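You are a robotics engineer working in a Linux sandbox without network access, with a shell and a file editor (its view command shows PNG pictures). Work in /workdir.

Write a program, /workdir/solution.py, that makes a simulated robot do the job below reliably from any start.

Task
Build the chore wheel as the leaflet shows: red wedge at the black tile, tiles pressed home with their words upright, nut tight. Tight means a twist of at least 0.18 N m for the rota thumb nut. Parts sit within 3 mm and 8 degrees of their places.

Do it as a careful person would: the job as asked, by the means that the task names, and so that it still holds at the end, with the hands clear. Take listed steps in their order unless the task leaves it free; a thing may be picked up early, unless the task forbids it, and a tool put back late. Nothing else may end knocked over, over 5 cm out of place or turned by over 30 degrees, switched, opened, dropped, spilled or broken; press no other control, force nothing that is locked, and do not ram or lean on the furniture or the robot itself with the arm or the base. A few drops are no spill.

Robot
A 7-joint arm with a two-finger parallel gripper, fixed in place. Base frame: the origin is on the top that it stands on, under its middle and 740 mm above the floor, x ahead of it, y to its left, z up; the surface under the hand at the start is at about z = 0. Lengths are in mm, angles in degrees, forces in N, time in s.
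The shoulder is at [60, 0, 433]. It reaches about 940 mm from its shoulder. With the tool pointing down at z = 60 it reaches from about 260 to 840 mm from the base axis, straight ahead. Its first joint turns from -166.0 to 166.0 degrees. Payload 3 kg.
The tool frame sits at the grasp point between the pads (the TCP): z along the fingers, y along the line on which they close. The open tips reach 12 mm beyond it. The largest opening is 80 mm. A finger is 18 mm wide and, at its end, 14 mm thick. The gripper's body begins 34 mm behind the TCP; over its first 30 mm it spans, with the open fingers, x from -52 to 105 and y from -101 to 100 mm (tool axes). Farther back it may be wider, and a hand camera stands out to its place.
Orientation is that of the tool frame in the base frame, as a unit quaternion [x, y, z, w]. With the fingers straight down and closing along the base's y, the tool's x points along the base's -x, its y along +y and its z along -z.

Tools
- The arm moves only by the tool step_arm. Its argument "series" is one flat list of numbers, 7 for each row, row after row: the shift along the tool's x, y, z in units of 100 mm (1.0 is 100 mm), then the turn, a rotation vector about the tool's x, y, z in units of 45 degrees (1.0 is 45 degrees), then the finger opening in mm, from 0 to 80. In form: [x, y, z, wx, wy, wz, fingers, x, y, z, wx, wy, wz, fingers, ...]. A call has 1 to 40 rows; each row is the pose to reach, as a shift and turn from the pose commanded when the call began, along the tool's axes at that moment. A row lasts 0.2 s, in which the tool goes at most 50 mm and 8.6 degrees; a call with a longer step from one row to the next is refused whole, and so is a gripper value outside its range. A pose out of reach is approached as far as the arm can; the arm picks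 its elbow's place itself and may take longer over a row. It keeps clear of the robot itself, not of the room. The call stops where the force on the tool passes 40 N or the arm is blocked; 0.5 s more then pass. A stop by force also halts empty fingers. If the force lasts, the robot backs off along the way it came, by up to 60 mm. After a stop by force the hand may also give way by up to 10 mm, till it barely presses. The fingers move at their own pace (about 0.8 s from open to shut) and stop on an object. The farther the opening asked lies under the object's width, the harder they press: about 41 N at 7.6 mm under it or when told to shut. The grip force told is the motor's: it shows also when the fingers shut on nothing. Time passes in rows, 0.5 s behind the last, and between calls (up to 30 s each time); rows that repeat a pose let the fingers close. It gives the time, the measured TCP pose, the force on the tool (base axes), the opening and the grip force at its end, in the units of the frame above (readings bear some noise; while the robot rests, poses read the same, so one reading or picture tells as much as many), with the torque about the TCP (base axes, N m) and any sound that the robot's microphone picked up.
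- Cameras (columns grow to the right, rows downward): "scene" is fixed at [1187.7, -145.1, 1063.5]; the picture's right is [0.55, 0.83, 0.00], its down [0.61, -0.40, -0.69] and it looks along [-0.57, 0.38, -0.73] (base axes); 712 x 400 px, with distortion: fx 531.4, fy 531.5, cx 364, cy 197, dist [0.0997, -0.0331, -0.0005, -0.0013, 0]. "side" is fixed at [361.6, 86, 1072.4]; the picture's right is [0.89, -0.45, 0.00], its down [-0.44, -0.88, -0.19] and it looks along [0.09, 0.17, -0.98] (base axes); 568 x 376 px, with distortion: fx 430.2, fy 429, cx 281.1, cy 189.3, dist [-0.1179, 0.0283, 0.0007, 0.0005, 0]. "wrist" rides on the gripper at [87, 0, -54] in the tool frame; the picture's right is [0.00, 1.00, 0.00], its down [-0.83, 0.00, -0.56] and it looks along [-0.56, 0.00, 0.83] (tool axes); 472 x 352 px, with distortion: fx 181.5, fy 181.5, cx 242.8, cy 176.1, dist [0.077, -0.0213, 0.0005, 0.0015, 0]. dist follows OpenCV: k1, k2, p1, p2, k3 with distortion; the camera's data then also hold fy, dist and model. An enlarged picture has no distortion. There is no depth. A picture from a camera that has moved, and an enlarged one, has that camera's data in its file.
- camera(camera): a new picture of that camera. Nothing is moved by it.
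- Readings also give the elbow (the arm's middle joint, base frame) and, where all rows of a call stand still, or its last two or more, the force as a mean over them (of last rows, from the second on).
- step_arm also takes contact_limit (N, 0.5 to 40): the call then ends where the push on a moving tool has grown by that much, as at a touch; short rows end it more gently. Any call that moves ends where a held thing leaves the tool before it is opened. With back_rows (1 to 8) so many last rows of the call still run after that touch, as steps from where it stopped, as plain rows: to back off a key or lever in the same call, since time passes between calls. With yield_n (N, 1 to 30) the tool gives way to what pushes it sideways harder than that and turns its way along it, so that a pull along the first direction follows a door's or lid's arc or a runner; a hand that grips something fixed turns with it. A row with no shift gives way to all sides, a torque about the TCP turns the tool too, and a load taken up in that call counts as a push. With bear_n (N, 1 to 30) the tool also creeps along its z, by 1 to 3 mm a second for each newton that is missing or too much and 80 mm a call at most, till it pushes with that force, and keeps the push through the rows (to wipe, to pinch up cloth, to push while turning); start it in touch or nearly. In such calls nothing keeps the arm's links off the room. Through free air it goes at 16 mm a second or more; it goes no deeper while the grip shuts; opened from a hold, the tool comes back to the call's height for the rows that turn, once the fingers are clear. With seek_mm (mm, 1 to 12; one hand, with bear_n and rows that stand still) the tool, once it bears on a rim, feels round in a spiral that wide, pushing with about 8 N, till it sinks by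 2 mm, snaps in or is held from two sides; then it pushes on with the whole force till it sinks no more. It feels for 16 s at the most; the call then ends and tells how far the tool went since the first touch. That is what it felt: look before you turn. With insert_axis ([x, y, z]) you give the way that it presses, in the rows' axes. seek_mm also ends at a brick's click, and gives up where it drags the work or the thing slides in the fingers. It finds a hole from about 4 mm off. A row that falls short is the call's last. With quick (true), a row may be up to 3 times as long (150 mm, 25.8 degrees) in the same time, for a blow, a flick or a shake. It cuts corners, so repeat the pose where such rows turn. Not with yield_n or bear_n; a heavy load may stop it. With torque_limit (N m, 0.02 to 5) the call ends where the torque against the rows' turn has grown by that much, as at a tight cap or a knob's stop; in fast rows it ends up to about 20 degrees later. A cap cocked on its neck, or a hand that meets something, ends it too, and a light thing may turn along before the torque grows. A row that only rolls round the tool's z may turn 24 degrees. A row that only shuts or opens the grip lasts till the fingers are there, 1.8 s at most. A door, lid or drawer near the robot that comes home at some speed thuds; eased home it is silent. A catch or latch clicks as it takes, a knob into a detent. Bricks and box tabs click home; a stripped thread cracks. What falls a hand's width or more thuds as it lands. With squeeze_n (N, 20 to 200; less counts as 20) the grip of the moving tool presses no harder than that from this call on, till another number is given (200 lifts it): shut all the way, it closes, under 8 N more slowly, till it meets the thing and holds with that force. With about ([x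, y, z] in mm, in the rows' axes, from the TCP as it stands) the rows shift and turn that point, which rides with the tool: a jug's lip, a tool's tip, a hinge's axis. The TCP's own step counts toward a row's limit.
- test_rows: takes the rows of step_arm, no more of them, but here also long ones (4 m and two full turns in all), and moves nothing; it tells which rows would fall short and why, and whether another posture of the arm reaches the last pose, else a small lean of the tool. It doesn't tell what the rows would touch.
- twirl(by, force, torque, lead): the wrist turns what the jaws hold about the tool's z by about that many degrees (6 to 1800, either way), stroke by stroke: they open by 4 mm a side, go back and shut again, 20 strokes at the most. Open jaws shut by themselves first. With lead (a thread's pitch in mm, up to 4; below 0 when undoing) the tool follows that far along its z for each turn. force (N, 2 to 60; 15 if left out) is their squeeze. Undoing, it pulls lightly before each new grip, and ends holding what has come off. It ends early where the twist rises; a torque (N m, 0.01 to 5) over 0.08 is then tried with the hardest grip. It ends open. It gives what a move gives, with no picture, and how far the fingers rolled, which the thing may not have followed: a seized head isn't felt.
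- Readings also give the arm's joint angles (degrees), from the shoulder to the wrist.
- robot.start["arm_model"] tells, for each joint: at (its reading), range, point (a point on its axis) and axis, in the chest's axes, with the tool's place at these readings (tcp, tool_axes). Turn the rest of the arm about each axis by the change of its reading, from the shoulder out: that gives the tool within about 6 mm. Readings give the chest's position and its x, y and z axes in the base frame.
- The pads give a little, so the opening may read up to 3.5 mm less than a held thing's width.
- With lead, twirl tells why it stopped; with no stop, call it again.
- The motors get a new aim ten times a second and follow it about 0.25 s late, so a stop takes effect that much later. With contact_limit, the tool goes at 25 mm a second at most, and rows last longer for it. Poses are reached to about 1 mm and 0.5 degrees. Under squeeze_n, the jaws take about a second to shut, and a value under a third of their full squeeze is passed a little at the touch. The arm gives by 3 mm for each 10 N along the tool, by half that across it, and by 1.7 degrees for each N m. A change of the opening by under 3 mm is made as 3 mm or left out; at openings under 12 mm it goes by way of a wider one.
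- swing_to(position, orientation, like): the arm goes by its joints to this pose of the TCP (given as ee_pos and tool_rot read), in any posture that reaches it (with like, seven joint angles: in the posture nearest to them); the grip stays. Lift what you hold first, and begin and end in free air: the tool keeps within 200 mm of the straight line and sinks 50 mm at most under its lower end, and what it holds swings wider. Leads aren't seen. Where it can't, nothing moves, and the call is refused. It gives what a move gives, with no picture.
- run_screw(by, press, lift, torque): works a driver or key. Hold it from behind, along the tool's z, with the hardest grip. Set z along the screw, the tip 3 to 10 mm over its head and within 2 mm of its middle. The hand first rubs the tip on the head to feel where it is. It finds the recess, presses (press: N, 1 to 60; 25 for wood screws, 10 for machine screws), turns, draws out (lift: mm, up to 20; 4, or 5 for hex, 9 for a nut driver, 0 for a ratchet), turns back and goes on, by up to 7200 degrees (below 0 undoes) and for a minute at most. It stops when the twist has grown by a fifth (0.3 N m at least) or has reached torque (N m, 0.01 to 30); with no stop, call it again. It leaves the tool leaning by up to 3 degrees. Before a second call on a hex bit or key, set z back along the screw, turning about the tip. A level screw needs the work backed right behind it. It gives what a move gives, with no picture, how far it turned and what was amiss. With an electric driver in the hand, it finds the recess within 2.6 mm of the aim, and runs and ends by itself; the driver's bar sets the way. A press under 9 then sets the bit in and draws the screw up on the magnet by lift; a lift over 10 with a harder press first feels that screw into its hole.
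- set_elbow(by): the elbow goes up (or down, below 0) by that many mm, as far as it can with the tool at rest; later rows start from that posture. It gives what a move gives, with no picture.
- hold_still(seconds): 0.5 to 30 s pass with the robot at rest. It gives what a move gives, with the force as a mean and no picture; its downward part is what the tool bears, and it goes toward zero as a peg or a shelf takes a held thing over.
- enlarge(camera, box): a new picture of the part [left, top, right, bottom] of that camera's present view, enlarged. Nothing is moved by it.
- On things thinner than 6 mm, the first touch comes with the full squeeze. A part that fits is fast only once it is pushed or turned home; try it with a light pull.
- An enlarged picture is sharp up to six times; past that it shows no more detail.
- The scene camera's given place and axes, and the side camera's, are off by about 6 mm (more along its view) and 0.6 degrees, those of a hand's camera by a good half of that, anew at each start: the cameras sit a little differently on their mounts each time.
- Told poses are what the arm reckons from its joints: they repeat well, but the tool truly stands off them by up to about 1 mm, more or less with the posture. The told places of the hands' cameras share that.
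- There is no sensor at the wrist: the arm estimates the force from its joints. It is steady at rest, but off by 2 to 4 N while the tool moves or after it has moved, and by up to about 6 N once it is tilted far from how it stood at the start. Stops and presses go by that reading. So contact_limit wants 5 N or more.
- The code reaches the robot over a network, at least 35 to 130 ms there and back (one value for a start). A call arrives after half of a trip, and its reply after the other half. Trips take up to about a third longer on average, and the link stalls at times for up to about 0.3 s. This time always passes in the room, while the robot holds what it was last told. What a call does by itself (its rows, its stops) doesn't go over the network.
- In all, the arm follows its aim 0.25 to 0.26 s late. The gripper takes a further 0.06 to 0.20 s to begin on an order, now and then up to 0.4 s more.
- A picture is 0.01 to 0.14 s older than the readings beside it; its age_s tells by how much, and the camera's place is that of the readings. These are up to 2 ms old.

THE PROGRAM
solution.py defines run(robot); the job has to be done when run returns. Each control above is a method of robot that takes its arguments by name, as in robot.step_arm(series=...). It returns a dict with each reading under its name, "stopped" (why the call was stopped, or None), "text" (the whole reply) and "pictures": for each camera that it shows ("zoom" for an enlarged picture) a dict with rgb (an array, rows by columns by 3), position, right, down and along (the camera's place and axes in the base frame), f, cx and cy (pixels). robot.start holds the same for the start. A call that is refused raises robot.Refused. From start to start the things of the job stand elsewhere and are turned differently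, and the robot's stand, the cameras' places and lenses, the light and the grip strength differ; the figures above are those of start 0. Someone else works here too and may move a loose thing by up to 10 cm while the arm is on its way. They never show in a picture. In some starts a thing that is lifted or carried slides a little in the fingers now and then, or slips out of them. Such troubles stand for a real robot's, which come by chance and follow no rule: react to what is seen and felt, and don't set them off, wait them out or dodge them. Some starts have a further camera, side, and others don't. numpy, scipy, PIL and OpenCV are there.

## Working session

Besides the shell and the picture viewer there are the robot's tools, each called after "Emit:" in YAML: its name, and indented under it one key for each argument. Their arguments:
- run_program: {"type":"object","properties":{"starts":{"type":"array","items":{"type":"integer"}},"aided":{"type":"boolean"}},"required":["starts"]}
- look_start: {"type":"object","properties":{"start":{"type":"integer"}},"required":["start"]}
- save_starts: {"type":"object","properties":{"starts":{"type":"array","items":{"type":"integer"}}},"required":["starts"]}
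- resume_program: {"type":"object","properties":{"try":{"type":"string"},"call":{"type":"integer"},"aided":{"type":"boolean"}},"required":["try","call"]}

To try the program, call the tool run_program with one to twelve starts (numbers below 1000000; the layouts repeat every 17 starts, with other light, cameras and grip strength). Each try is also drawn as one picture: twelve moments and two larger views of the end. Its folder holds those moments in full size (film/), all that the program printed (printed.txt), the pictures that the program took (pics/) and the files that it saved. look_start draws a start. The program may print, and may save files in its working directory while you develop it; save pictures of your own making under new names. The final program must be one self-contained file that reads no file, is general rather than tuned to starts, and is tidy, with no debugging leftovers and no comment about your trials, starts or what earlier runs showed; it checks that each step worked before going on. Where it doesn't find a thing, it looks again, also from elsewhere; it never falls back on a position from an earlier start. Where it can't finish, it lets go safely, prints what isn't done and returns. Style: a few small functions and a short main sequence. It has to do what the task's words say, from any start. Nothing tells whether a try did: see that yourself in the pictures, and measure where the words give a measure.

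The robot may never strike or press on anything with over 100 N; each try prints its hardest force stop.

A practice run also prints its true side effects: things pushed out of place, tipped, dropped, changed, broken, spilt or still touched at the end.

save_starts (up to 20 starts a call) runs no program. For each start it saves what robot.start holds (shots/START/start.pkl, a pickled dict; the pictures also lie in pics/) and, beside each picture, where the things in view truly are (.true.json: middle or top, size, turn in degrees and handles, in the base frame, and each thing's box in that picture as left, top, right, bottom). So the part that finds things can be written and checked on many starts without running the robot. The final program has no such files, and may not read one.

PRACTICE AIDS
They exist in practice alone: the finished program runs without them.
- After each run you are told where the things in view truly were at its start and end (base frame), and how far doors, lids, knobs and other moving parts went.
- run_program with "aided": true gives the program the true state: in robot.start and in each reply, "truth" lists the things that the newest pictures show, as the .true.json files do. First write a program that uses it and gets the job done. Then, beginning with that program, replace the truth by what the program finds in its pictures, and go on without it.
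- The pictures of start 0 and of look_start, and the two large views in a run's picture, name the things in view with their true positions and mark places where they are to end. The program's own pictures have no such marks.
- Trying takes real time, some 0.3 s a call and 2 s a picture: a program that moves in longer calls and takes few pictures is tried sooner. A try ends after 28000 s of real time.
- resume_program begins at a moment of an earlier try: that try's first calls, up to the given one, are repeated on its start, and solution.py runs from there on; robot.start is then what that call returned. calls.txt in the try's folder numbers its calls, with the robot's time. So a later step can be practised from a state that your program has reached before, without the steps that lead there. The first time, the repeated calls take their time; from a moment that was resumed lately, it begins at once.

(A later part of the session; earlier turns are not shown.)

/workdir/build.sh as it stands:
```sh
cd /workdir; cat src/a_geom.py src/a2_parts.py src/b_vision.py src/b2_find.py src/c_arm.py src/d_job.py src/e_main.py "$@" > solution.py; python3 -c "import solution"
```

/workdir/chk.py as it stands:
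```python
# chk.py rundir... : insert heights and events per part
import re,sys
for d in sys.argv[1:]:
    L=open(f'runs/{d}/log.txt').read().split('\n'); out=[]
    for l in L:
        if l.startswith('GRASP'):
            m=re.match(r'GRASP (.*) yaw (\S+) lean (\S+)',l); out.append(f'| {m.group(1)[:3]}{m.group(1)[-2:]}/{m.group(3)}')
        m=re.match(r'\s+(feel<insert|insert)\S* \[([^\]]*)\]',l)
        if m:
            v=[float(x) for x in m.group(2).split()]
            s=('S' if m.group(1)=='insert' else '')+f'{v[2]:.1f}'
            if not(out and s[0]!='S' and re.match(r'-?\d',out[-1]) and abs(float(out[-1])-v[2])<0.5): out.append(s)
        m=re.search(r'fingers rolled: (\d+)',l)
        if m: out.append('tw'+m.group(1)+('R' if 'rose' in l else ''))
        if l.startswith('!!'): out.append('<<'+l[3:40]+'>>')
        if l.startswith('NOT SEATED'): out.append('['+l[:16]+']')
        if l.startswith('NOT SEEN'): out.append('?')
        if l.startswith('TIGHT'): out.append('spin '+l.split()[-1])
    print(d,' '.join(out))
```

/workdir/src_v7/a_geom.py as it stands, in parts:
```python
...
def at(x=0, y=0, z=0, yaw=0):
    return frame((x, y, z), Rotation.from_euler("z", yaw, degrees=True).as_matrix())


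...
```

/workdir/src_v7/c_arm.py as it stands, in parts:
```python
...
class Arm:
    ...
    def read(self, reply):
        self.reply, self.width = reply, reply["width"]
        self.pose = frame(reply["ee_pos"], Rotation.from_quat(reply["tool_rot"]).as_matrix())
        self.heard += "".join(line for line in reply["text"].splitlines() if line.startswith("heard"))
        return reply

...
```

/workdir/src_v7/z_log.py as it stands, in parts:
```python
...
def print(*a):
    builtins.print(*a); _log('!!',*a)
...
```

View /tmp/m.jpg

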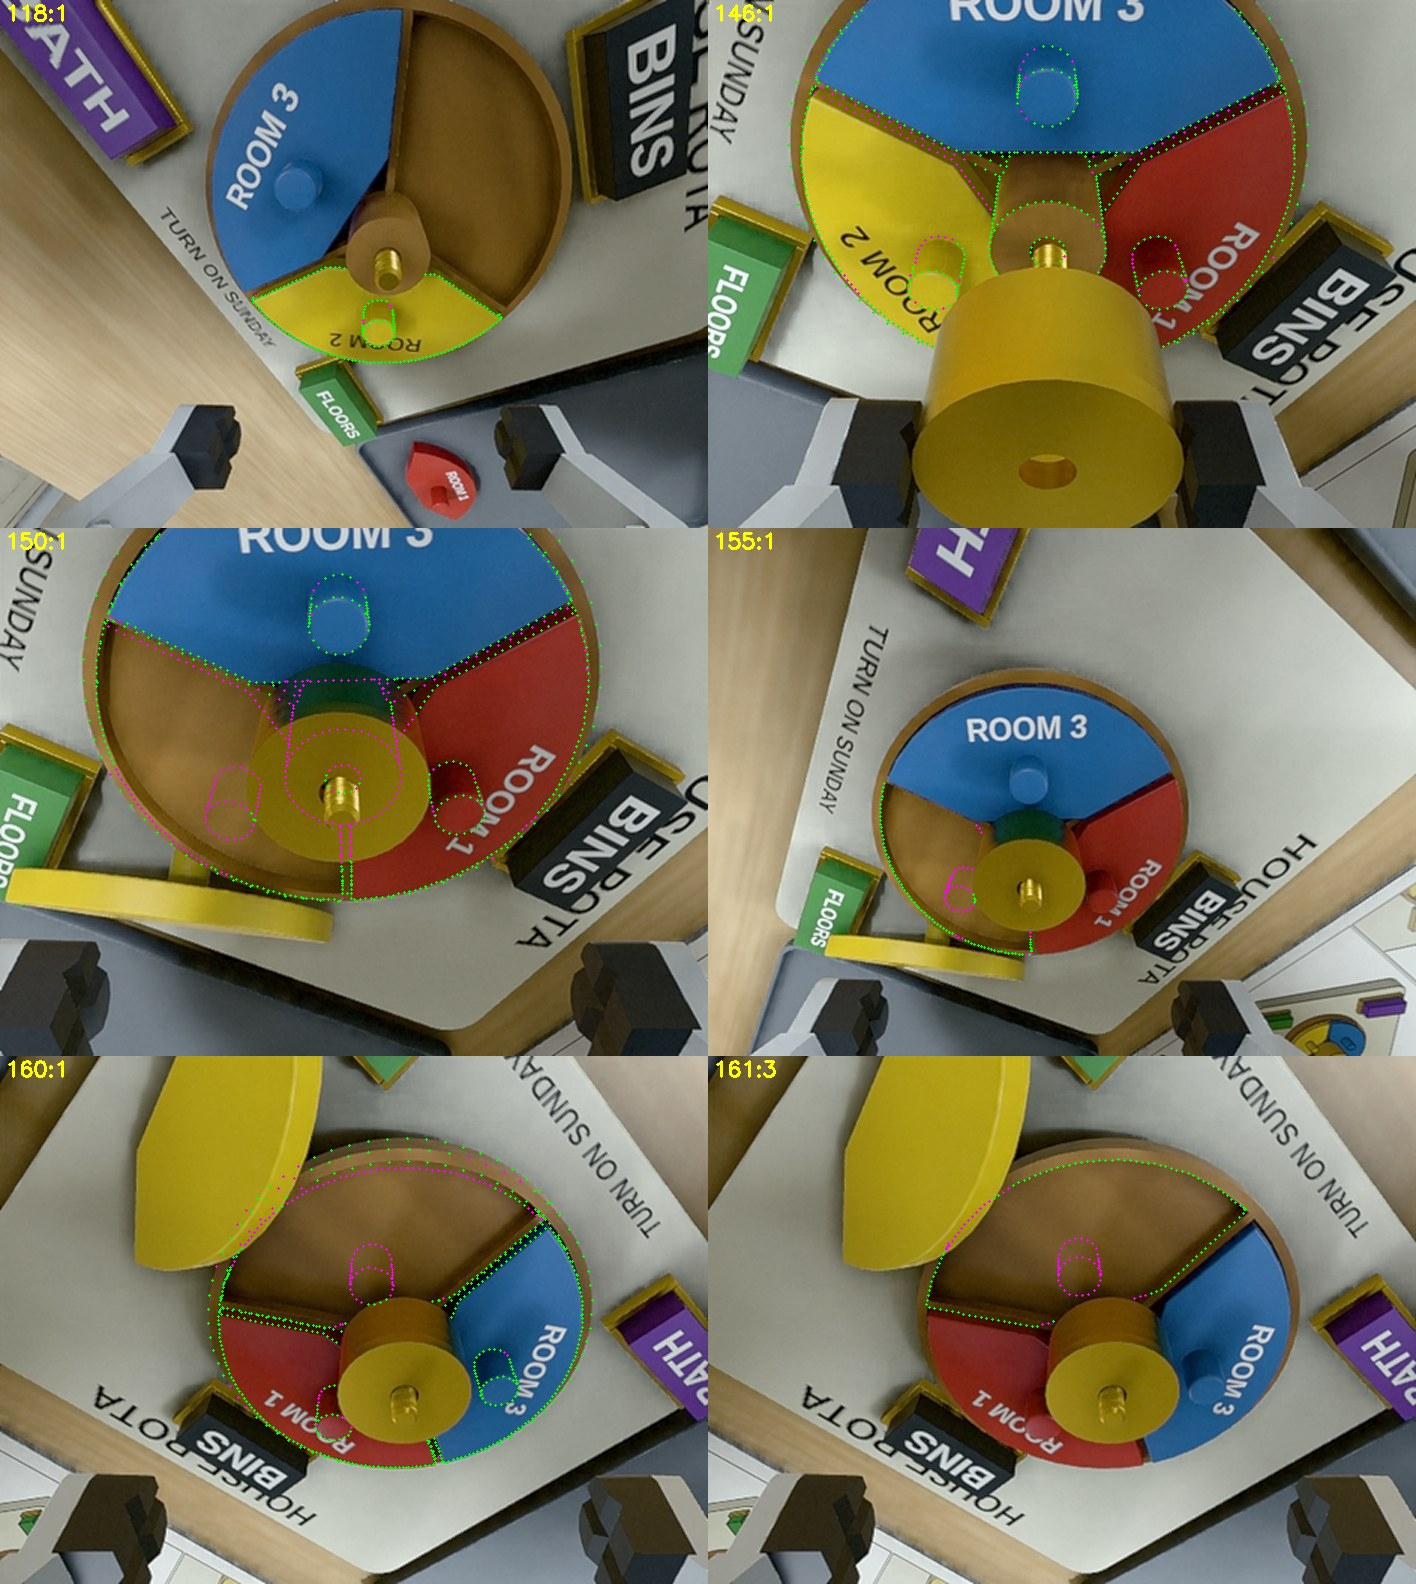

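```bash
cd /workdir && ls runs | sed 's/_start.*//' | uniq -c | tr '\n' ' '; echo; grep -l "WEDGES False" runs/*/log.txt; echo; python3 - <<'E'
import glob,re
for f in sorted(glob.glob('runs/0[3-6]*/log.txt')):
    L=open(f).read().split('\n'); cur=None; out=[]
    for l in L:
        m=re.match(r'GRASP (.*) yaw',l)
        if m: cur=m.group(1)
        if cur=='cap':
            m=re.match(r'\s+(feel<insert|sway_home|go<bring)\S* \[([^\]]*)\] F \[([^\]]*)\]',l)
            if m:
                v=[float(x) for x in m.group(2).split()]
                if m.group(1)=='go<bring': out=[o for o in out if not o.startswith('B')]+['B(%.1f,%.1f)'%(v[0],v[1])]
                else: out.append(m.group(1)[0]+'%.1f'%v[2])
        if l.startswith('WEDGES False'): out.append('!!!OUT')
    if out: print(f[5:-8],' '.join(out))
E
```

```text
      1 006       1 009       1 010       1 011       1 012       1 013       1 014       1 015       1 016       1 017      12 018      12 019       2 020       1 021       1 022       1 023       1 024       1 025       1 026       1 027       1 028       4 029       1 030       1 031       1 032       1 033       6 034       1 035       1 036       1 037       6 038       3 039       3 040       8 041       1 042       1 043       1 044       1 045       1 046       1 047       8 048       1 049       1 050       1 051       1 052       1 053       1 054       1 055       1 056       1 057      12 058       2 059      12 060       3 061 
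runs/034_start52/log.txt
runs/034_start58/log.txt
runs/039_start26/log.txt
runs/039_start30/log.txt
runs/061_start109/log.txt

034_start52 !!!OUT B(-0.6,-0.3)
034_start54 B(-0.2,0.0)
034_start56 B(0.1,-0.4)
034_start57 B(0.1,-0.6)
034_start58 !!!OUT !!!OUT B(0.1,0.3)
034_start59 B(0.3,-0.7)
038_start61 B(-0.3,-0.6) f10.5 f2.9 f1.3 f1.3 f-0.0
038_start62 B(-0.1,-0.4) f0.3
038_start64 B(0.8,-0.5) f1.3 f1.3 f-0.3
038_start65 B(-0.8,-1.3) f19.8 f1.3 f-0.0
038_start69 B(0.1,-1.1) f0.4 f0.3
039_start26 B(0.1,-1.1) f1.9 f1.8 f-1.8 !!!OUT
039_start30 B(-0.4,-0.6) f19.4 f1.5 f1.3 f-1.1 !!!OUT !!!OUT !!!OUT !!!OUT !!!OUT !!!OUT
039_start60 B(-0.4,-0.7) f0.1 f0.1
040_start30 B(0.1,-0.6) f4.3
040_start40 B(-0.1,-1.1) f2.9
041_start63 B(-0.1,-0.4) f1.4 f1.4
041_start66 B(-1.0,0.1) f2.1 f0.3
041_start67 B(-0.3,-0.7) f0.2 f0.1
041_start68 B(-0.9,-0.5) f10.2 f2.5 f0.9
041_start70 B(-0.0,-0.8) f1.5 f1.5
041_start72 B(-0.3,-0.5) f9.3 f9.3 f1.4 f1.4
041_start74 B(0.1,-0.6) f19.6 f1.8
041_start81 B(-0.2,-0.5) f0.1
047_start70 f1.5 s0.3 B(-0.2,-0.3) f2.2 s0.7 s-0.2
048_start82 B(-0.4,-0.6) f2.1 s0.8 s0.3
048_start83 B(-0.8,0.1) f1.9 s0.5
048_start84 B(-0.3,-0.5) f1.8 s0.7 s0.2
048_start85 B(-0.5,-0.2) f2.0 s0.4
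048_start86 B(0.2,-0.7) f2.5 s1.3 s0.1
048_start87 B(-0.0,-0.4) f2.9 s2.1 s1.3 s-0.2
048_start89 B(0.3,-0.7) f20.1 f7.6 f7.6 f1.9 s1.6 s0.5
051_start70 B(-0.6,-0.5) f1.8 s1.3 s-0.1
052_start70 f21.7 f21.7 f21.8 f21.8 f21.5 f21.6 f21.6 f21.7 f21.8 f21.8 f22.0 f22.0 f22.2 f22.1 f22.1 f22.0 f22.0 f22.1 f22.1 f22.1 B(0.2,-0.1) f20.5 f20.5 f20.5 f20.5 f20.4
053_start70 B(0.3,-0.8) f1.4 f1.4 s1.5 s0.1
058_start100 B(-0.8,0.1) f2.0 s1.8 s1.8 s0.3
058_start101 B(-0.8,-0.4) f2.3 s0.9 s0.0
058_start90 B(0.2,-0.8) f19.5 f1.9 f1.9 s1.4 s0.9 s0.5
058_start91 B(0.2,-0.2) f2.8 s2.5 s1.6 s0.6
058_start92 B(0.2,-0.3) f1.6 s0.4
058_start93 B(-0.3,-0.1) f19.5 f6.7 f3.1 s2.5 s1.0 s-0.1
058_start94 B(0.3,-0.8) f20.1 f19.2 f10.4 f3.4 f1.6 s1.4 s0.6 s-0.2
058_start95 B(-0.1,-0.8) f2.5 s1.8 s0.3
058_start96 B(-0.0,-1.1) f10.8 f2.8 f2.2 s1.4 s0.7 s0.3
058_start97 B(-0.3,-0.8) f2.5 s1.1 s0.2
058_start98 B(-0.2,-0.1) f3.6 f2.1 s0.8 s-0.4
058_start99 B(-0.3,-0.5) f1.9 s0.2
059_start88 B(0.2,-0.9) f2.4 s0.7 s-0.2
059_start96 B(-0.1,-0.2) f2.6 s1.4 s0.3
060_start102 B(-0.2,-0.5) f10.6 f10.4 f3.5 f1.8 s1.4 s0.8 s-0.1
060_start103 B(-0.2,-0.4) f10.8 f5.2 f4.3 f2.4 s2.4 s2.0 s1.3 s0.4
060_start104 B(0.2,-0.9) f2.5 s1.6 s0.2
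060_start105 B(0.1,-0.2) f2.5 s1.9 s1.1 s0.0
060_start106 B(0.1,-0.3) f3.3 s1.7 s0.3
060_start107 B(-0.1,-0.4) f2.4 s1.1 s-0.1
060_start108 B(-0.3,-0.6) f1.6 s0.6
060_start109 f15.7 f15.3 f15.5 f15.5 f15.4 B(-0.7,-0.3) f19.9 f3.0 s1.9 s1.4 s-0.1
060_start110 B(-0.1,-0.6) f10.8 f7.4 f6.7 f6.0 f2.9 s2.7 s2.2 s1.0 s0.0
060_start111 B(-0.4,-0.5) f8.8 f8.1 f2.4 s1.8 s0.4
060_start112 B(-0.3,-0.8) f19.1 f3.3 s2.4 s1.3 s0.3
060_start113 B(-1.2,0.2) f2.2 s1.5 s0.6 s0.1
061_start109 B(-0.7,-0.6) f2.2 s1.1 s-0.2 !!!OUT
061_start111 B(0.5,-0.6) f8.8 f2.3 s1.4 s0.0
061_start94 B(-0.2,-0.7) f7.5 f3.2 s1.9 s1.1 s0.0
```

```bash
cd /workdir && python3 v.py 061_start109 147 149:0 && awk '$0 ~ /5[01][0-9]\.[0-9]/' runs/061_start109/calls.txt | cut -c1-140 | tail -16; head -3 runs/061_start109/calls.txt | cut -c1-200; cat src/z_exp.py src/z_e1.py
```

```text
312 503.3 s step_arm
313 503.4 s enlarge
314 503.6 s enlarge
315 503.9 s enlarge
316 503.9 s enlarge
317 506.5 s step_arm
318 510.7 s step_arm
319 510.8 s enlarge
320 514.1 s step_arm
321 517.3 s step_arm
322 518.5 s step_arm
323 519.5 s step_arm
1 0.1 s camera
2 5.9 s test_rows
3 10.5 s step_arm


def _state(job, line):
    b, s, c, l, loose = eval(line)
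    job.board, job.spin, job.arm.camera, job.leaflet = np.array(b), s, np.array(c), np.array(l)
    job.loose = {k: np.array(v) for k, v in loose.items()}
    job.last_seen = {k: apply(v, np.r_[PARTS[k].handle, 0]) for k, v in job.loose.items()}
class _R:
    def __init__(s,r): s.r=r
    def __getattr__(s,k): return getattr(s.r,k)
def _resume(robot, line, built):
    robot=_R(robot)
    r=robot.hold_still(seconds=0.5); print(r["clock"],r["width"],r["grasp_force"]); r['pictures']=robot.camera(camera='wrist')['pictures']; robot.start=r
    job=Job(Arm(robot)); _job[0]=job; _state(job,line); job.built=list(PARTS)[:built]; job.arm.opening=job.arm.width
    return robot, job, job.arm

import builtins
LINE="([[0.9982622158238207, 0.05892825296230612, -9.726934709519619e-05, 381.21451640021115], [-0.05892833272181101, 0.9982610661275373, -0.0015150764140173573, 271.03270891297944], [7.81939595034181e-06, 0.0015181754586486337, 0.9999988475404027, 0.20088634515298198], [0.0, 0.0, 0.0, 1.0]], 0.4241437524774932, [[0.002084106630808734, -0.8252544600496431, -0.5646580404702685, 83.56544998016493], [1.0000016286216893, 0.001543522553497235, 0.001456122280459198, 0.11015635116562439], [-0.00034164037104209645, -0.5646636297433175, 0.8252548506533957, -48.98802633454908], [0.0, 0.0, 0.0, 1.0]], [[0.9979744402732407, 0.06361616588031811, 0.0, 381.0823352665825], [-0.06361616588031811, 0.9979744402732407, 0.0, 270.2544639953474], [0.0, 0.0, 1.0, 0.0], [0.0, 0.0, 0.0, 1.0]], {'cap': [[0.9999574160136122, 0.00922670895607561, 0.0001843941963808178, 38.080524654393635], [-0.009226799519829592, 0.9999573089280835, 0.0004964795325489628, 237.8909528334824], [-0.00017980545224544135, -0.0004981597587539327, 0.9999998597534173, 3.5311777826664303], [0.0, 0.0, 0.0, 1.0]], 'nut': [[0.999986004144282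, 0.005289724828684428, 0.00010162080970924596, 106.08897832365338], [-0.005289729641257978, 0.9999860081708137, 4.7147891873193924e-05, 240.72239242194445], [-0.00010136998847397297, -4.7684778607389486e-05, 0.9999999937251437, 2.907143961229657], [0.0, 0.0, 0.0, 1.0]]})"
P=builtins.print
def rel(job): return untwist(inv(job.seat('cap'))@job.arm.pose@job.held)
def show(job,tag):
    r=job.arm.reply; P(tag,rel(job)[:5],'aim',(inv(job.seat('cap'))@job.arm.aim@job.held)[:3,3],r['force'],r['stopped'] and 'stop')
def wedges(job):
    v=job.arm.robot.camera(camera='scene'); return [(t['name'][:3],t['centre'][2],t.get('tilt')) for t in v['truth'] if 'wedge' in t['name'] or 'cap' in t['name'] or 'rota disc' in t['name']]
def start(robot):
    robot,job,arm=_resume(robot,LINE,8); arm.opening=0
    for n in job.built: job.last_seen[n]=apply(job.seat(n),np.r_[PARTS[n].handle,0])
    job.held=inv(grasp_on(PARTS['cap'],135)); job.see_held('cap'); job.see_seat('cap'); job.see_held('cap'); show(job,'hover')
    return robot,job,arm
def truth(job,key):
    v=job.arm.robot.camera(camera='scene'); return [(t['centre'],t.get('yaw'),t.get('tilt')) for t in v['truth'] if key in t['name']]
def tip(job,n,quarters):
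    PARTS[n+', 0'],PARTS[n+', 1']=tipped(n,0),tipped(n,1)
    if n=='nut': PARTS[n+', 0'].face=16
    job.note(n+', 0',job.loose.pop(n)); F=[n+', 0',n+', 1',n+', upside down']
    try:
        for k in range(quarters):
            r=job.roll_over(F[k]); job.note(F[k+1],r); job.recognise(F[k+1],r,4)
    except Trouble as t: P('tip',t)
    job.loose={k:v for k,v in job.loose.items() if ',' not in k}; job.arm.unwind()
def run(robot):
    robot,job,arm=start(robot); del job.loose['cap']; job.touched='cap'
    _wrap(Job,'put_down',lambda s,r,n,p: P('put',n,truth(s,n[:3])))
    job.keep_trying(job.add,'cap'); P(truth(job,'cap'))
    def aside(n): job.stand_up(n); job.pick(n); job.set_aside(n,job.rests())
    job.keep_trying(aside,'nut')
    tip(job,'nut',2)
    job.keep_trying(job.add,'nut'); P(truth(job,'nut'))
```

View /tmp/m.jpg

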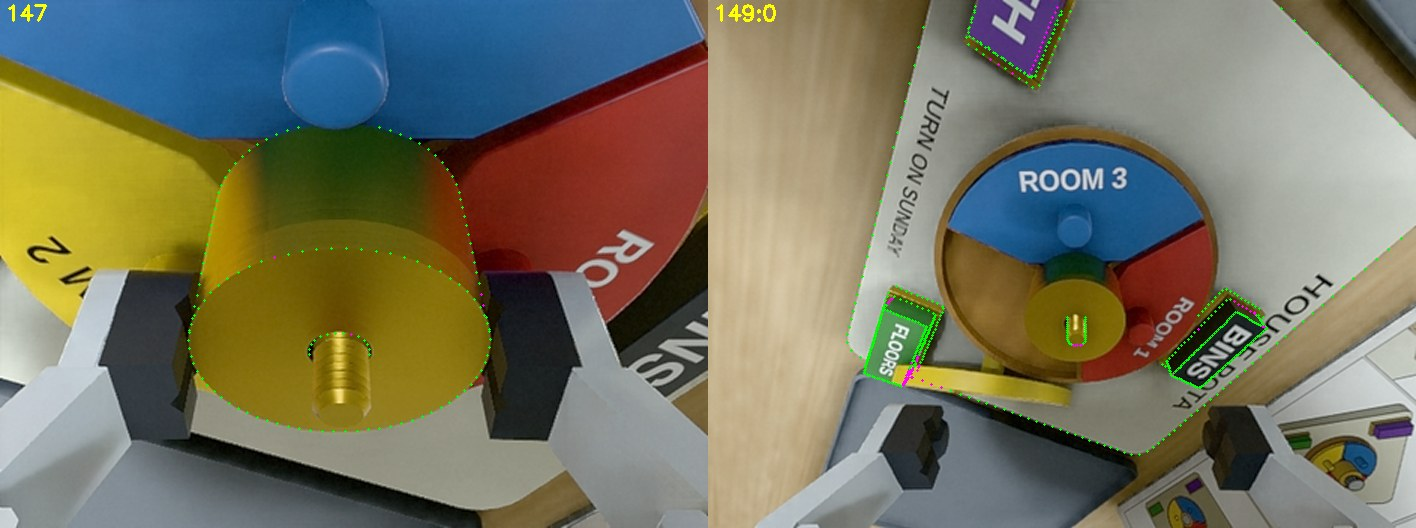

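```bash
cd /workdir && for d in runs/042* runs/043* runs/044* runs/045* runs/046*; do echo "== $d"; awk '/^def run/{f=1} f' $d/solution.py | awk 'BEGIN{n=0} /^def run/{n++; buf=""} {buf=buf"\n"$0} END{print buf}' | cut -c1-170 | head -22; cut -c1-150 $d/printed.txt | head -12; done 2>&1 | head -150
```

```text
== runs/042_start70

def run(robot):
    robot,job,arm=start(robot)
    top=arm.aim
    arm.feel(raised(arm.pose,6-job.height('cap')),1.4,8); show(job,'down'); job.see_held('cap'); mid=arm.aim
    for dx,dy in ((0,0),(1,0),(-1,0),(0,1),(0,-1),(2,0),(-2,0),(0,2),(0,-2),(0,0)):
        arm.follow([at(dx,dy)@mid]); show(job,f'-- {dx} {dy}')
        h=job.height('cap')
        for z in (2,0,-1):
            arm.follow(straight(arm.aim,raised(at(dx,dy)@mid,z-h),step=1)); show(job,f'   {z}')
        arm.follow(straight(arm.aim,at(dx,dy)@mid,step=1)); wedges(job)
432.4 41.5 31.0
hover [-0.1  -0.96 24.92  0.27  0.01] aim [-0.1  -0.96 24.92] [1.7, 2.9, -0.2] None
down [ 0.31 -0.39  8.32  0.38 -0.03] aim [-0.1  -0.95  6.  ] [1.5, 2.5, 4.3] None
-- 0 0 [ 0.31 -0.25  8.31  0.54  0.06] aim [-0.06 -0.85  5.99] [1.5, 2.5, 4.1] None
   2 [ 0.32 -0.53  2.01  0.39 -0.01] aim [-0.06 -0.85 -0.32] [1.6, 1.4, 4.8] None
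   0 [ 0.32 -0.45  2.01  0.54  0.06] aim [-0.06 -0.85 -2.32] [0.8, 1.8, 10.9] None
   -1 [ 0.32 -0.45  1.81  0.54  0.06] aim [-0.06 -0.85 -3.32] [-0.1, 1.2, 13.3] None
[('rota d', 47.0, 0), ('hub ca', 63.0, 1), ('red ro', 46.0, 0), ('yellow', 46.0, 0), ('blue r', 46.0, 0)]
-- 1 0 [ 0.77 -0.16  5.61  0.43  0.1 ] aim [ 0.94 -0.8   5.99] [-1.3, 3.3, -2.3] None
   2 [ 0.69  0.19  4.61  0.39 -0.01] aim [ 0.94 -0.79  2.38] [-3.2, 3.8, 4.3] None
   0 [0.79 0.18 2.61 0.54 0.06] aim [ 0.94 -0.79  0.38] [-3.2, 4.6, 5.0] None
   -1 [0.79 0.18 2.61 0.54 0.06] aim [ 0.94 -0.79 -0.62] [-3.2, 4.7, 5.0] None
== runs/043_start70

def run(robot):
    robot,job,arm=start(robot)
    top=arm.aim
    arm.feel(raised(arm.pose,6-job.height('cap')),1.4,8); job.see_held('cap'); mid=arm.aim
    z0=(inv(job.seat('cap'))@mid@job.held)[2,3]
    for dx,dy in ((0,0),(0,0),(1,0),(-1,0),(0,1),(0,-1),(2,0),(-2,0),(0,2),(0,-2),(1,1),(-1,1),(0,0)):
        arm.follow([at(dx,dy)@mid])
        arm.follow(straight(arm.aim,raised(at(dx,dy)@mid,-3.3-z0),step=1)); P(dx,dy,end=' '); show(job,'')
        w=wedges(job)
        if any(abs(z-46)>0.5 for n,z,t in w if n in('red','yel','blu')): P(w)
        arm.follow(straight(arm.aim,raised(at(dx,dy)@mid,2),step=1))
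    P(w)
432.4 41.5 31.0
hover [-0.02 -1.03 24.89  0.27  0.08] aim [-0.02 -1.03 24.89] [1.7, 2.9, -0.2] None
0 0  [ 0.48 -0.42  1.89  0.5   0.13] aim [-0.   -0.92 -3.3 ] [0.3, 2.2, 13.1] None
0 0  [ 0.49 -0.06  0.19  0.46  0.02] aim [-0.   -0.92 -3.3 ] [-0.1, 3.4, 7.5] None
1 0  [0.78 0.16 1.99 0.46 0.02] aim [ 1.   -0.87 -3.3 ] [-2.9, 3.2, 12.0] None
-1 0  [-0.31 -0.1   0.19  0.46  0.02] aim [-1.   -0.98 -3.3 ] [1.4, 1.5, 6.9] None
0 1  [ 0.15 -0.02  1.69  0.35  0.06] aim [-0.06  0.08 -3.3 ] [-0.7, -0.5, 10.3] None
0 -1  [ 0.07 -1.18  1.49  0.39  0.17] aim [ 0.05 -1.92 -3.3 ] [-0.7, 0.0, 10.1] None
2 0  [ 0.71 -0.79  1.59  0.28  0.21] aim [ 1.99 -0.81 -3.3 ] [-4.7, -2.9, 11.2] None
-2 0  [ 0.05 -0.42  1.59  0.42 -0.09] aim [-2.   -1.03 -3.3 ] [2.3, -2.0, 10.3] None
0 2  [-0.49 -0.09  1.49  0.24  0.1 ] aim [-0.11  1.08 -3.3 ] [-4.6, -3.7, 13.7] None
0 -2  [ 0.24 -0.8   1.49  0.61  0.09] aim [ 0.1  -2.92 -3.3 ] [-3.0, 4.2, 8.5] None
== runs/044_start70

def run(robot):
    robot,job,arm=start(robot)
    top=arm.aim
    arm.feel(raised(arm.pose,6-job.height('cap')),1.4,8); job.see_held('cap'); mid=arm.aim
    z0=(inv(job.seat('cap'))@mid@job.held)[2,3]
    def H(): return f"{rel(job)[2]:.1f}/{arm.reply['force'][2]:.0f}"
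    for k,(dx,dy) in enumerate(((0,0),(1,0),(0,1),(0,-1),(-1,0),(1,1),(-1,-1),(1,-1),(-1,1),(0,0))):
        arm.follow([at(dx,dy)@mid]); out=[]
        low=raised(at(dx,dy)@mid,-2.6-z0)
        arm.follow(straight(arm.aim,low,step=1)); out.append(H())
        for r in (0.8,1.6):
            for q in range(4):
                arm.follow([at(r*np.cos(a),r*np.sin(a))@low for a in np.radians(90*q+np.array([45,90]))],settle=2); out.append(H())
        arm.follow([low]); out.append(H())
        w=wedges(job); P(dx,dy,*out,[z for n,z,t in w])
        arm.follow(straight(arm.aim,raised(at(dx,dy)@mid,2),step=1))
    P(w)
432.4 41.5 31.0
hover [-0.06 -1.   24.9   0.27  0.06] aim [-0.06 -1.   24.9 ] [1.7, 2.9, -0.2] None
0 0 2.0/12 2.0/13 2.0/12 2.0/12 1.9/13 1.8/13 0.1/6 0.4/6 0.0/8 0.0/6 [47.0, 58.0, 46.0, 46.0, 46.0]
1 0 1.7/12 1.7/12 1.7/12 1.7/12 1.7/12 1.7/13 1.7/11 1.7/11 1.7/13 1.7/12 [47.0, 60.0, 46.0, 46.0, 46.0]
0 1 1.6/13 1.6/14 1.6/13 1.6/12 1.6/13 1.6/14 1.6/12 1.6/11 1.5/14 1.5/13 [47.0, 60.0, 46.0, 46.0, 46.0]
0 -1 1.4/11 1.4/12 1.4/11 1.4/10 1.4/11 1.4/12 1.4/10 1.3/10 1.3/12 1.3/11 [47.0, 60.0, 46.0, 46.0, 46.0]
-1 0 1.5/12 1.5/12 1.5/10 1.5/11 1.5/12 1.5/12 1.5/11 1.5/10 1.5/12 1.5/11 [47.0, 60.0, 46.0, 46.0, 46.0]
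1 1 1.5/12 1.5/12 1.5/11 1.5/12 1.5/12 1.5/13 1.5/11 1.5/11 1.5/13 1.5/13 [47.0, 60.0, 46.0, 46.0, 46.0]
-1 -1 1.4/10 1.4/10 1.4/9 1.4/10 1.4/10 1.4/11 1.4/8 1.4/9 1.4/11 1.4/10 [47.0, 60.0, 46.0, 46.0, 46.0]
1 -1 1.5/10 1.5/11 1.5/10 1.5/10 1.5/11 1.5/11 1.5/9 1.5/9 1.5/11 1.5/10 [47.0, 60.0, 46.0, 46.0, 46.0]
-1 1 1.5/8 1.5/10 1.5/8 1.5/8 1.5/10 1.5/10 1.5/8 1.5/8 1.5/10 1.5/8 [47.0, 60.0, 46.0, 46.0, 46.0]
0 0 1.3/10 1.3/10 1.3/9 1.3/10 1.3/11 1.3/11 1.3/9 1.3/9 1.3/10 1.3/10 [47.0, 60.0, 46.0, 46.0, 46.0]
== runs/045_start70

def run(robot):
    robot,job,arm=start(robot)
    top=arm.aim
    arm.feel(raised(arm.pose,6-job.height('cap')),1.4,8); job.see_held('cap'); mid=arm.aim
    def H(): return f"{rel(job)[2]:.1f}/{arm.reply['force'][2]:.0f}"
    for A in (2,3):
      for k,(dx,dy) in enumerate(((0,0),(1,0),(0,1),(0,-1),(-1,0),(1,1))):
        job.see_seat('cap'); job.see_held('cap')
        mid=job.seat('cap')@at(0,0,7)@at(yaw=yaw_of(inv(job.seat('cap'))@arm.aim@job.held))@inv(job.held)
        arm.follow([at(dx,dy)@mid]); out=[]
        low=lambda z: raised(at(dx,dy)@mid,z-7)
        arm.follow(straight(arm.aim,low(0),step=1)); out.append(H())
        for q in range(6):
            way=[]
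            for j in range(12):
                a=np.radians(67*q); r=A*np.sin(2*np.pi*(j+1)/12)
                way.append(at(r*np.cos(a),r*np.sin(a))@low(-(q+(j+1)/12)*0.45))
            arm.follow(way,settle=1); out.append(H())
        w=wedges(job); P(A,dx,dy,*out,[z for n,z,t in w],job.board[:2,3])
        arm.follow(straight(arm.aim,raised(at(dx,dy)@mid,1),step=1))
    P(w)
432.4 41.5 31.0
hover [-0.06 -0.99 24.89  0.27  0.06] aim [-0.06 -0.99 24.89] [1.7, 2.9, -0.2] None
2 0 0 1.7/3 0.7/2 0.2/2 0.1/2 0.1/2 0.0/5 -0.2/4 [47.0, 58.0, 46.0, 46.0, 46.0] [380.73 271.37]
2 1 0 3.1/6 1.9/6 1.7/6 1.7/7 1.7/7 1.7/9 1.7/10 [47.0, 60.0, 46.0, 46.0, 46.0] [381.12 271.22]
2 0 1 2.1/4 1.9/3 1.0/3 0.1/2 0.1/3 0.1/3 0.1/3 [47.0, 58.0, 46.0, 46.0, 46.0] [381.25 271.08]
2 0 -1 3.4/4 2.4/3 1.9/3 0.9/4 0.3/4 0.3/4 0.3/4 [47.0, 58.0, 46.0, 46.0, 46.0] [381.07 271.16]
2 -1 0 2.8/3 2.1/2 1.8/1 1.3/1 0.3/-2 0.1/0 0.0/1 [47.0, 58.0, 46.0, 46.0, 46.0] [381.3  270.85]
2 1 1 4.2/4 3.0/2 2.6/2 1.9/2 1.6/3 1.6/6 1.6/4 [47.0, 60.0, 46.0, 46.0, 46.0] [381.03 270.5 ]
3 0 0 3.5/3 2.2/3 1.8/0 1.4/-1 0.9/-1 0.4/-0 0.0/2 [47.0, 58.0, 46.0, 46.0, 46.0] [380.86 270.62]
3 1 0 4.6/3 2.6/1 2.4/1 1.9/-2 1.6/1 1.6/1 1.3/0 [47.0, 59.0, 46.0, 46.0, 46.0] [380.53 270.4 ]
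3 0 1 4.1/3 3.3/2 2.4/-0 1.7/-2 1.8/-2 1.4/-2 1.2/2 [47.0, 59.0, 46.0, 46.0, 46.0] [380.66 269.66]
3 0 -1 5.3/4 3.8/2 2.7/2 2.3/0 1.8/-0 1.6/0 1.0/3 [47.0, 59.0, 46.0, 46.0, 46.0] [380.76 269.79]
== runs/046_start70

def run(robot):
    robot,job,arm=start(robot)
    arm.feel(raised(arm.pose,6-job.height('cap')),1.4,8); job.see_held('cap')
    def H(): return f"{rel(job)[2]:.1f}/{arm.reply['force'][2]:.0f}"
    for A in (3,4):
      for k,(dx,dy) in enumerate(((1,0),(1,1),(0,0),(0,-1),(-1,-1),(0,1),(1,-1))):
        job.see_seat('cap'); job.see_held('cap')
        mid=job.seat('cap')@at(dx,dy,8)@at(yaw=yaw_of(inv(job.seat('cap'))@arm.aim@job.held))@inv(job.held)
        arm.follow([mid]); out=[]
        arm.feel(raised(arm.aim,-5-job.height('cap')),1.4,9); out.append(H())
        base=arm.aim
        for q in range(6):
            if job.height('cap')<0.9: break
            way=[]
            for j in range(12):
                a=np.radians(67*q); r=A*np.sin(2*np.pi*(j+1)/12)
                way.append(at(r*np.cos(a),r*np.sin(a),-2-(q+(j+1)/12)*0.4)@base)
            arm.follow(way,settle=1); out.append(H())
        w=wedges(job); P(A,dx,dy,*out,[z for n,z,t in w],job.board[:2,3])
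        arm.feel(raised(arm.aim,13),1.4,30)
    P(w)
432.4 41.5 31.0
hover [-0.02 -1.03 24.89  0.27  0.08] aim [-0.02 -1.03 24.89] [1.7, 2.9, -0.2] None
3 1 0 1.5/1 0.2/3 [47.0, 59.0, 46.0, 46.0, 46.0] [380.73 271.25]
3 1 1 1.6/1 -0.2/2 [47.0, 58.0, 46.0, 46.0, 46.0] [380.97 271.11]
3 0 0 2.0/-1 1.1/2 0.4/3 [47.0, 58.0, 46.0, 46.0, 46.0] [380.87 270.97]
3 0 -1 1.8/-1 1.8/4 0.3/2 [47.0, 58.0, 46.0, 46.0, 46.0] [380.66 270.86]
3 -1 -1 1.4/1 1.6/7 0.3/4 [47.0, 59.0, 46.0, 46.0, 46.0] [380.01 268.94]
3 0 1 -0.1/0 [47.0, 58.0, 46.0, 46.0, 46.0] [378.57 266.86]
3 1 -1 1.6/-1 1.6/4 1.8/7 0.3/1 [47.0, 58.0, 46.0, 46.0, 46.0] [377.98 266.37]
4 1 0 1.5/1 0.4/4 [47.0, 58.0, 46.0, 46.0, 46.0] [377.93 264.62]
4 1 1 1.7/2 0.4/4 [47.0, 58.0, 46.0, 46.0, 46.0] [379.89 263.43]
```

```bash
cd /workdir && cat > src/z_e2.py <<'E'

import builtins
P=builtins.print
def run(robot):
    v=robot.camera(camera='wrist'); P(v['clock'],v['ee_pos'],v['width'])
    for t in v['truth']:
        if 'wedge' in t['name'] or 'cap' in t['name'] or 'rota disc' in t['name']: P(t['name'],t['centre'],t.get('yaw'),t.get('tilt'))
E
sh build.sh src/z_e2.py
```

```text
(no output)
```

Emit:
resume_program:
  try: "061_start109"
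  call: 321
  aided: true

```text
start 109: the program crashed; ended at 517 s after 1 calls; force stops 0; side effects: rota hub cap is still touched; picture: runs/062_start109/film.png
truly, at the start (base frame, mm): rota board middle [392.0, 300.0, 41.0], turned 1.0 degrees; nylon spacer middle [188.0, 241.0, 9.0], turned -180.0 degrees; rota disc middle [120.0, 368.0, 23.0], turned 0.0 degrees; hub cap middle [52.0, 240.0, 17.0], turned -180.0 degrees; red room wedge middle [626.0, 239.0, 17.0], turned 0.0 degrees; yellow room wedge middle [626.0, 401.0, 17.0], turned 0.0 degrees; blue room wedge middle [626.0, 320.0, 17.0], turned 0.0 degrees; rota thumb nut middle [120.0, 241.0, 12.0], turned -180.0 degrees; black bins tile middle [736.0, 234.0, 13.0], turned 90.0 degrees; green floors tile middle [736.0, 406.0, 13.0], turned 90.0 degrees; purple bath tile middle [736.0, 320.0, 13.0], turned 90.0 degrees; grey disc tray middle [120.0, 323.0, 6.0], turned 0.0 degrees; chore wheel leaflet middle [421.0, 580.0, 133.0], turned -2.0 degrees; green t-shirt middle [21.0, 588.0, 46.0], its own corners (two of the hem, then the upper outer ends) [[64.0, 687.0, 2.0], [46.0, 655.0, 2.0], [-18.0, 686.0, 31.0], [-4.0, 685.0, 4.0]], the middle of its top edge [0.0, 530.0, 79.0], 12% lying open
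truly, at the end (base frame, mm): rota board middle [392.0, 301.0, 41.0], turned 1.0 degrees; nylon spacer middle [392.0, 281.0, 23.0], turned 108.0 degrees; rota disc middle [392.0, 281.0, 47.0], turned 3.0 degrees; hub cap middle [392.0, 280.0, 59.0], turned 78.0 degrees; red room wedge middle [390.0, 321.0, 46.0], turned 3.0 degrees; yellow room wedge middle [477.0, 271.0, 34.0], turned -79.0 degrees; blue room wedge middle [358.0, 259.0, 46.0], turned 123.0 degrees; rota thumb nut middle [120.0, 241.0, 12.0], turned -180.0 degrees; black bins tile middle [390.0, 378.0, 27.0], turned 1.0 degrees; green floors tile middle [487.0, 213.0, 27.0], turned 1.0 degrees; purple bath tile middle [299.0, 209.0, 27.0], turned 1.0 degrees; grey disc tray middle [120.0, 323.0, 6.0], turned 0.0 degrees; grey piece tray middle [666.0, 320.0, 6.0], turned 0.0 degrees; chore wheel leaflet middle [421.0, 580.0, 133.0], turned -2.0 degrees; blue network plug middle [718.0, 496.0, 7.0], turned -157.0 degrees; blue network plug middle [758.0, 496.0, 7.0], turned 29.0 degrees
Traceback (most recent call last):
  File "solution.py", line 1397, in run
    v=robot.camera(camera='wrist'); P(v['clock'],v['ee_pos'],v['width'])
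                                      ~^^^^^^^^^
KeyError: 'clock'
```

```bash
cd /workdir && cat > src/z_e2.py <<'E'

import builtins
P=builtins.print
np.set_printoptions(precision=2,suppress=True,linewidth=200)
def tr(robot,r=None):
    v=robot.camera(camera='wrist')
    P(*([r['ee_pos'],r['force'],r['wrist_torque'],r['width']] if r else []),*[f"{t['name'][:3]}{t['centre']}/{t.get('yaw')}/{t.get('tilt')}".replace(' ','').replace('.0','') for t in v['truth'] if any(k in t['name'] for k in('yellow room','cap','rota disc'))])
def run(robot):
    r=robot.start; tr(robot,r)
    R=Rotation.from_quat(r['tool_rot']).as_matrix(); last=np.zeros(3)
    sway=3*at(yaw=67)[:2,0]
    pts=[np.r_[sway*np.sin(k*np.pi/6),-1.4] for k in range(1,13)]
    for a in range(0,12,2):
        rows=[]
        for p in pts[a:a+2]: rows+=[*(R.T@(p-last)/100).tolist(),0,0,0,0]
        last=pts[a+1]; tr(robot,robot.step_arm(series=rows))
E
sh build.sh src/z_e2.py
```

```text
(no output)
```

Emit:
resume_program:
  try: "061_start109"
  call: 320
  aided: true

```text
start 109: the program ran to its end; ended at 521 s after 13 calls; force stops 0; side effects: rota hub cap is still touched; picture: runs/063_start109/film.png
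truly, at the start (base frame, mm): rota board middle [392.0, 300.0, 41.0], turned 1.0 degrees; nylon spacer middle [188.0, 241.0, 9.0], turned -180.0 degrees; rota disc middle [120.0, 368.0, 23.0], turned 0.0 degrees; hub cap middle [52.0, 240.0, 17.0], turned -180.0 degrees; red room wedge middle [626.0, 239.0, 17.0], turned 0.0 degrees; yellow room wedge middle [626.0, 401.0, 17.0], turned 0.0 degrees; blue room wedge middle [626.0, 320.0, 17.0], turned 0.0 degrees; rota thumb nut middle [120.0, 241.0, 12.0], turned -180.0 degrees; black bins tile middle [736.0, 234.0, 13.0], turned 90.0 degrees; green floors tile middle [736.0, 406.0, 13.0], turned 90.0 degrees; purple bath tile middle [736.0, 320.0, 13.0], turned 90.0 degrees; grey disc tray middle [120.0, 323.0, 6.0], turned 0.0 degrees; chore wheel leaflet middle [421.0, 580.0, 133.0], turned -2.0 degrees; green t-shirt middle [21.0, 588.0, 46.0], its own corners (two of the hem, then the upper outer ends) [[64.0, 687.0, 2.0], [46.0, 655.0, 2.0], [-18.0, 686.0, 31.0], [-4.0, 685.0, 4.0]], the middle of its top edge [0.0, 530.0, 79.0], 12% lying open
truly, at the end (base frame, mm): rota board middle [391.0, 301.0, 41.0], turned 1.0 degrees; nylon spacer middle [392.0, 281.0, 23.0], turned 108.0 degrees; rota disc middle [392.0, 280.0, 47.0], turned 2.0 degrees; hub cap middle [392.0, 280.0, 58.0], turned 95.0 degrees; red room wedge middle [391.0, 320.0, 46.0], turned 2.0 degrees; yellow room wedge middle [428.0, 261.0, 46.0], turned -119.0 degrees; blue room wedge middle [358.0, 259.0, 46.0], turned 121.0 degrees; rota thumb nut middle [120.0, 241.0, 12.0], turned -180.0 degrees; black bins tile middle [390.0, 378.0, 27.0], turned 1.0 degrees; green floors tile middle [487.0, 213.0, 27.0], turned 1.0 degrees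; purple bath tile middle [299.0, 209.0, 27.0], turned 1.0 degrees; grey disc tray middle [120.0, 323.0, 6.0], turned 0.0 degrees; grey piece tray middle [666.0, 320.0, 6.0], turned 0.0 degrees; chore wheel leaflet middle [421.0, 580.0, 133.0], turned -2.0 degrees; blue network plug middle [718.0, 496.0, 7.0], turned -157.0 degrees; blue network plug middle [758.0, 496.0, 7.0], turned 29.0 degrees
[391.4, 280.4, 74.3] [0.1, -0.4, 0.4] [0.04, 0.17, -0.01] 42.2 rot[392,280,47]/2/0 hub[391,280,59]/95/0 yel[428,261,46]/-119/0
[392.4, 281.2, 73.8] [-2.4, -3.7, 4.4] [0.02, 0.08, 0.02] 42.2 rot[392,280,47]/2/0 hub[392,281,58]/95/0 yel[428,261,46]/-119/0
[392.7, 281.4, 73.8] [-2.5, -3.8, 4.8] [-0.05, 0.01, 0.01] 42.2 rot[392,280,47]/2/0 hub[392,281,58]/95/0 yel[428,261,46]/-119/0
[392.6, 281.3, 73.8] [0.7, 1.9, 2.4] [0.02, 0.08, 0.01] 42.2 rot[392,280,47]/2/0 hub[392,281,58]/95/0 yel[428,261,46]/-119/0
[392.4, 280.1, 73.6] [1.5, 3.3, 1.7] [0.07, 0.12, -0.03] 42.2 rot[392,280,47]/2/0 hub[392,280,58]/95/0 yel[428,261,46]/-119/0
[392.3, 280.0, 73.7] [1.8, 5.5, 0.9] [0.05, 0.12, -0.03] 42.2 rot[392,280,47]/2/0 hub[392,280,58]/95/0 yel[428,261,46]/-119/0
[392.3, 280.0, 73.6] [-1.3, -1.0, 3.4] [0.07, 0.11, -0.02] 42.2 rot[392,280,47]/2/0 hub[392,280,58]/95/0 yel[428,261,46]/-119/0
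```

```bash
cd /workdir && python3 chk.py 041_start63 041_start70 041_start72 041_start74 040_start30 040_start40 | sed -E 's/^(\S+).*\| capap/\1 cap/' | cut -c1-260; cat runs/041_start70/printed.txt | head; awk '/GRASP nut/{f=1} f{print; n++} n>40{exit}' runs/041_start70/log.txt | grep -vE "^\s+\[[0-9]+\]" | cut -c1-330 | tail -22
```

```text
041_start63 cap/0 1.4 | nutut/47 | nutut/0 7.2 tw1070 tw659R tw29R spin -1.1 <<The chore wheel is built and its nut >>
041_start70 cap/0 1.5 | nutut/47 | nutut/0 7.1 tw1050 tw671R tw22R spin 0.4 <<The chore wheel is built and its nut >>
041_start72 cap/0 9.3 1.4 | nutut/47 | nutut/0 7.2 tw1050 tw645R tw48R spin -0.2 <<The chore wheel is built and its nut >>
041_start74 cap/0 19.6 1.8 | nutut/47 | nutut/0 7.5 tw1050 tw900 tw241R tw2R spin 1.8 <<The chore wheel is built and its nut >>
040_start30 cap/0 4.3 [NOT SEATED cap s] <<cap - it does not sit in its place>> [NOT SEATED cap s] <<cap - it was not found>> [NOT SEATED cap s] <<cap - it was not found>> [NOT SEATED cap s] <<cap - it was not found>> [NOT SEATED cap s] <<cap - it was not foun
040_start40 cap/0 2.9 [NOT SEATED cap s] <<cap - it does not sit in its place>> [NOT SEATED cap s] <<cap - it was not found>> [NOT SEATED cap s] <<cap - it was not found>> [NOT SEATED cap s] <<cap - it was not found>> [NOT SEATED cap s] <<cap - it was not foun
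The chore wheel is built and its nut is tight.
GRASP nut yaw 75 lean 47 30 [245.1   79.16  21.16  74.7 ] t 442.6
SEEN nut (array([105.94, 242.9 ,   4.86]), np.float64(-0.2), np.float64(0.0), np.float32(1.0))
    feel<pick [106.2 243.1  22.6] F [2.0, 2.6, 0.6] w 40.5 j [2, 0, 45, 2] t 453.8 
    pick [106.2 243.1  22.8] F [2.2, 2.6, 0.5] w 40.5 j [2, 0, 45, 2] t 454.9 
    grip<pick [106.2 243.2  22.8] F [1.6, 2.4, 0.8] w 28.8 j [2, 0, 45, 2] t 456.5 
    feel<put_down [100.31  53.53 -53.82  -0.1    0.06 -75.43] F [4.1, 0.6, 0.7] w 28.8 j [-11, 33, 80, 12] t 467.1 stopped in row 14: touch
    feel<put_down [100.31  53.53 -53.82  -0.1    0.06 -75.43] F [3.9, 0.1, 0.6] w 28.8 j [-11, 33, 80, 12] t 468.3 stopped in row 3: touch
    grip<let_go [100.31  53.53 -53.92  -0.1    0.06 -75.43] F [3.9, 0.5, 0.1] w 38.8 j [-11, 33, 80, 12] t 469.5 
    let_go<put_down [484.6 319.2  40.7] F [3.3, -0.3, -1.1] w 38.8 j [-11, 33, 80, 12] t 470.2 
    grip<let_go [485.1 319.1  96.7] F [3.7, -0.5, -0.8] w 80.0 j [-11, 32, 82, 14] t 473.2 
GRASP nut yaw 120 lean 0 30 [531.16  37.05  34.62  41.54] t 473.2
SEEN nut (array([481.9 , 318.54,  19.94]), np.float64(-79.0), np.float64(0.2), np.float32(1.0))
    feel<pick [482.1 318.9  35.9] F [1.5, 1.0, 0.6] w 41.0 j [-6, 19, 13, -18] t 484.1 
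    pick [482.  318.8  35.9] F [1.3, 1.0, 0.6] w 41.0 j [-6, 19, 13, -18] t 485.3 
    grip<pick [482.  318.7  35.9] F [1.7, 0.5, 0.8] w 29.5 j [-6, 19, 13, -18] t 486.6 
    go<bring [  0.13  -0.26  14.02   0.2   -0.12 -74.89] F [3.5, 1.7, -1.1] w 29.5 j [-6, 20, 8, -17] t 493.2 
    feel<insert [ -0.19  -0.28   7.13   0.2   -0.12 -74.89] F [2.9, 2.1, 1.0] w 29.5 j [-5, 20, 7, -17] t 495.1 stopped in row 6: touch
    feel<insert [ -0.19  -0.28   7.13   0.2   -0.12 -74.89] F [2.5, 1.9, 3.6] w 29.5 j [-5, 20, 7, -17] t 495.9 
    twirl<run_down<fit_in [380.5 271.6  92.2] F [2.0, 1.0, -2.9] w 45.5 j [-17, 51, 12, 111] t 560.8 fingers rolled: 1050.0 | strokes: 7
    twirl<run_down<fit_in [380.5 271.6  89.3] F [0.4, 0.9, -0.6] w 46.0 j [-1, 16, 5, 37] t 619.8 fingers rolled: 671.0 | strokes: 6 | stopped: the twist at the wrist rose to the torque asked for
    unwind<run_down<fit_in [380.5 271.7 164.7] F [1.3, 2.0, 0.6] w 46.0 j [-4, 3, 15, -2] t 623.8 
SEATED nut spin 0.3 t 630.2
```

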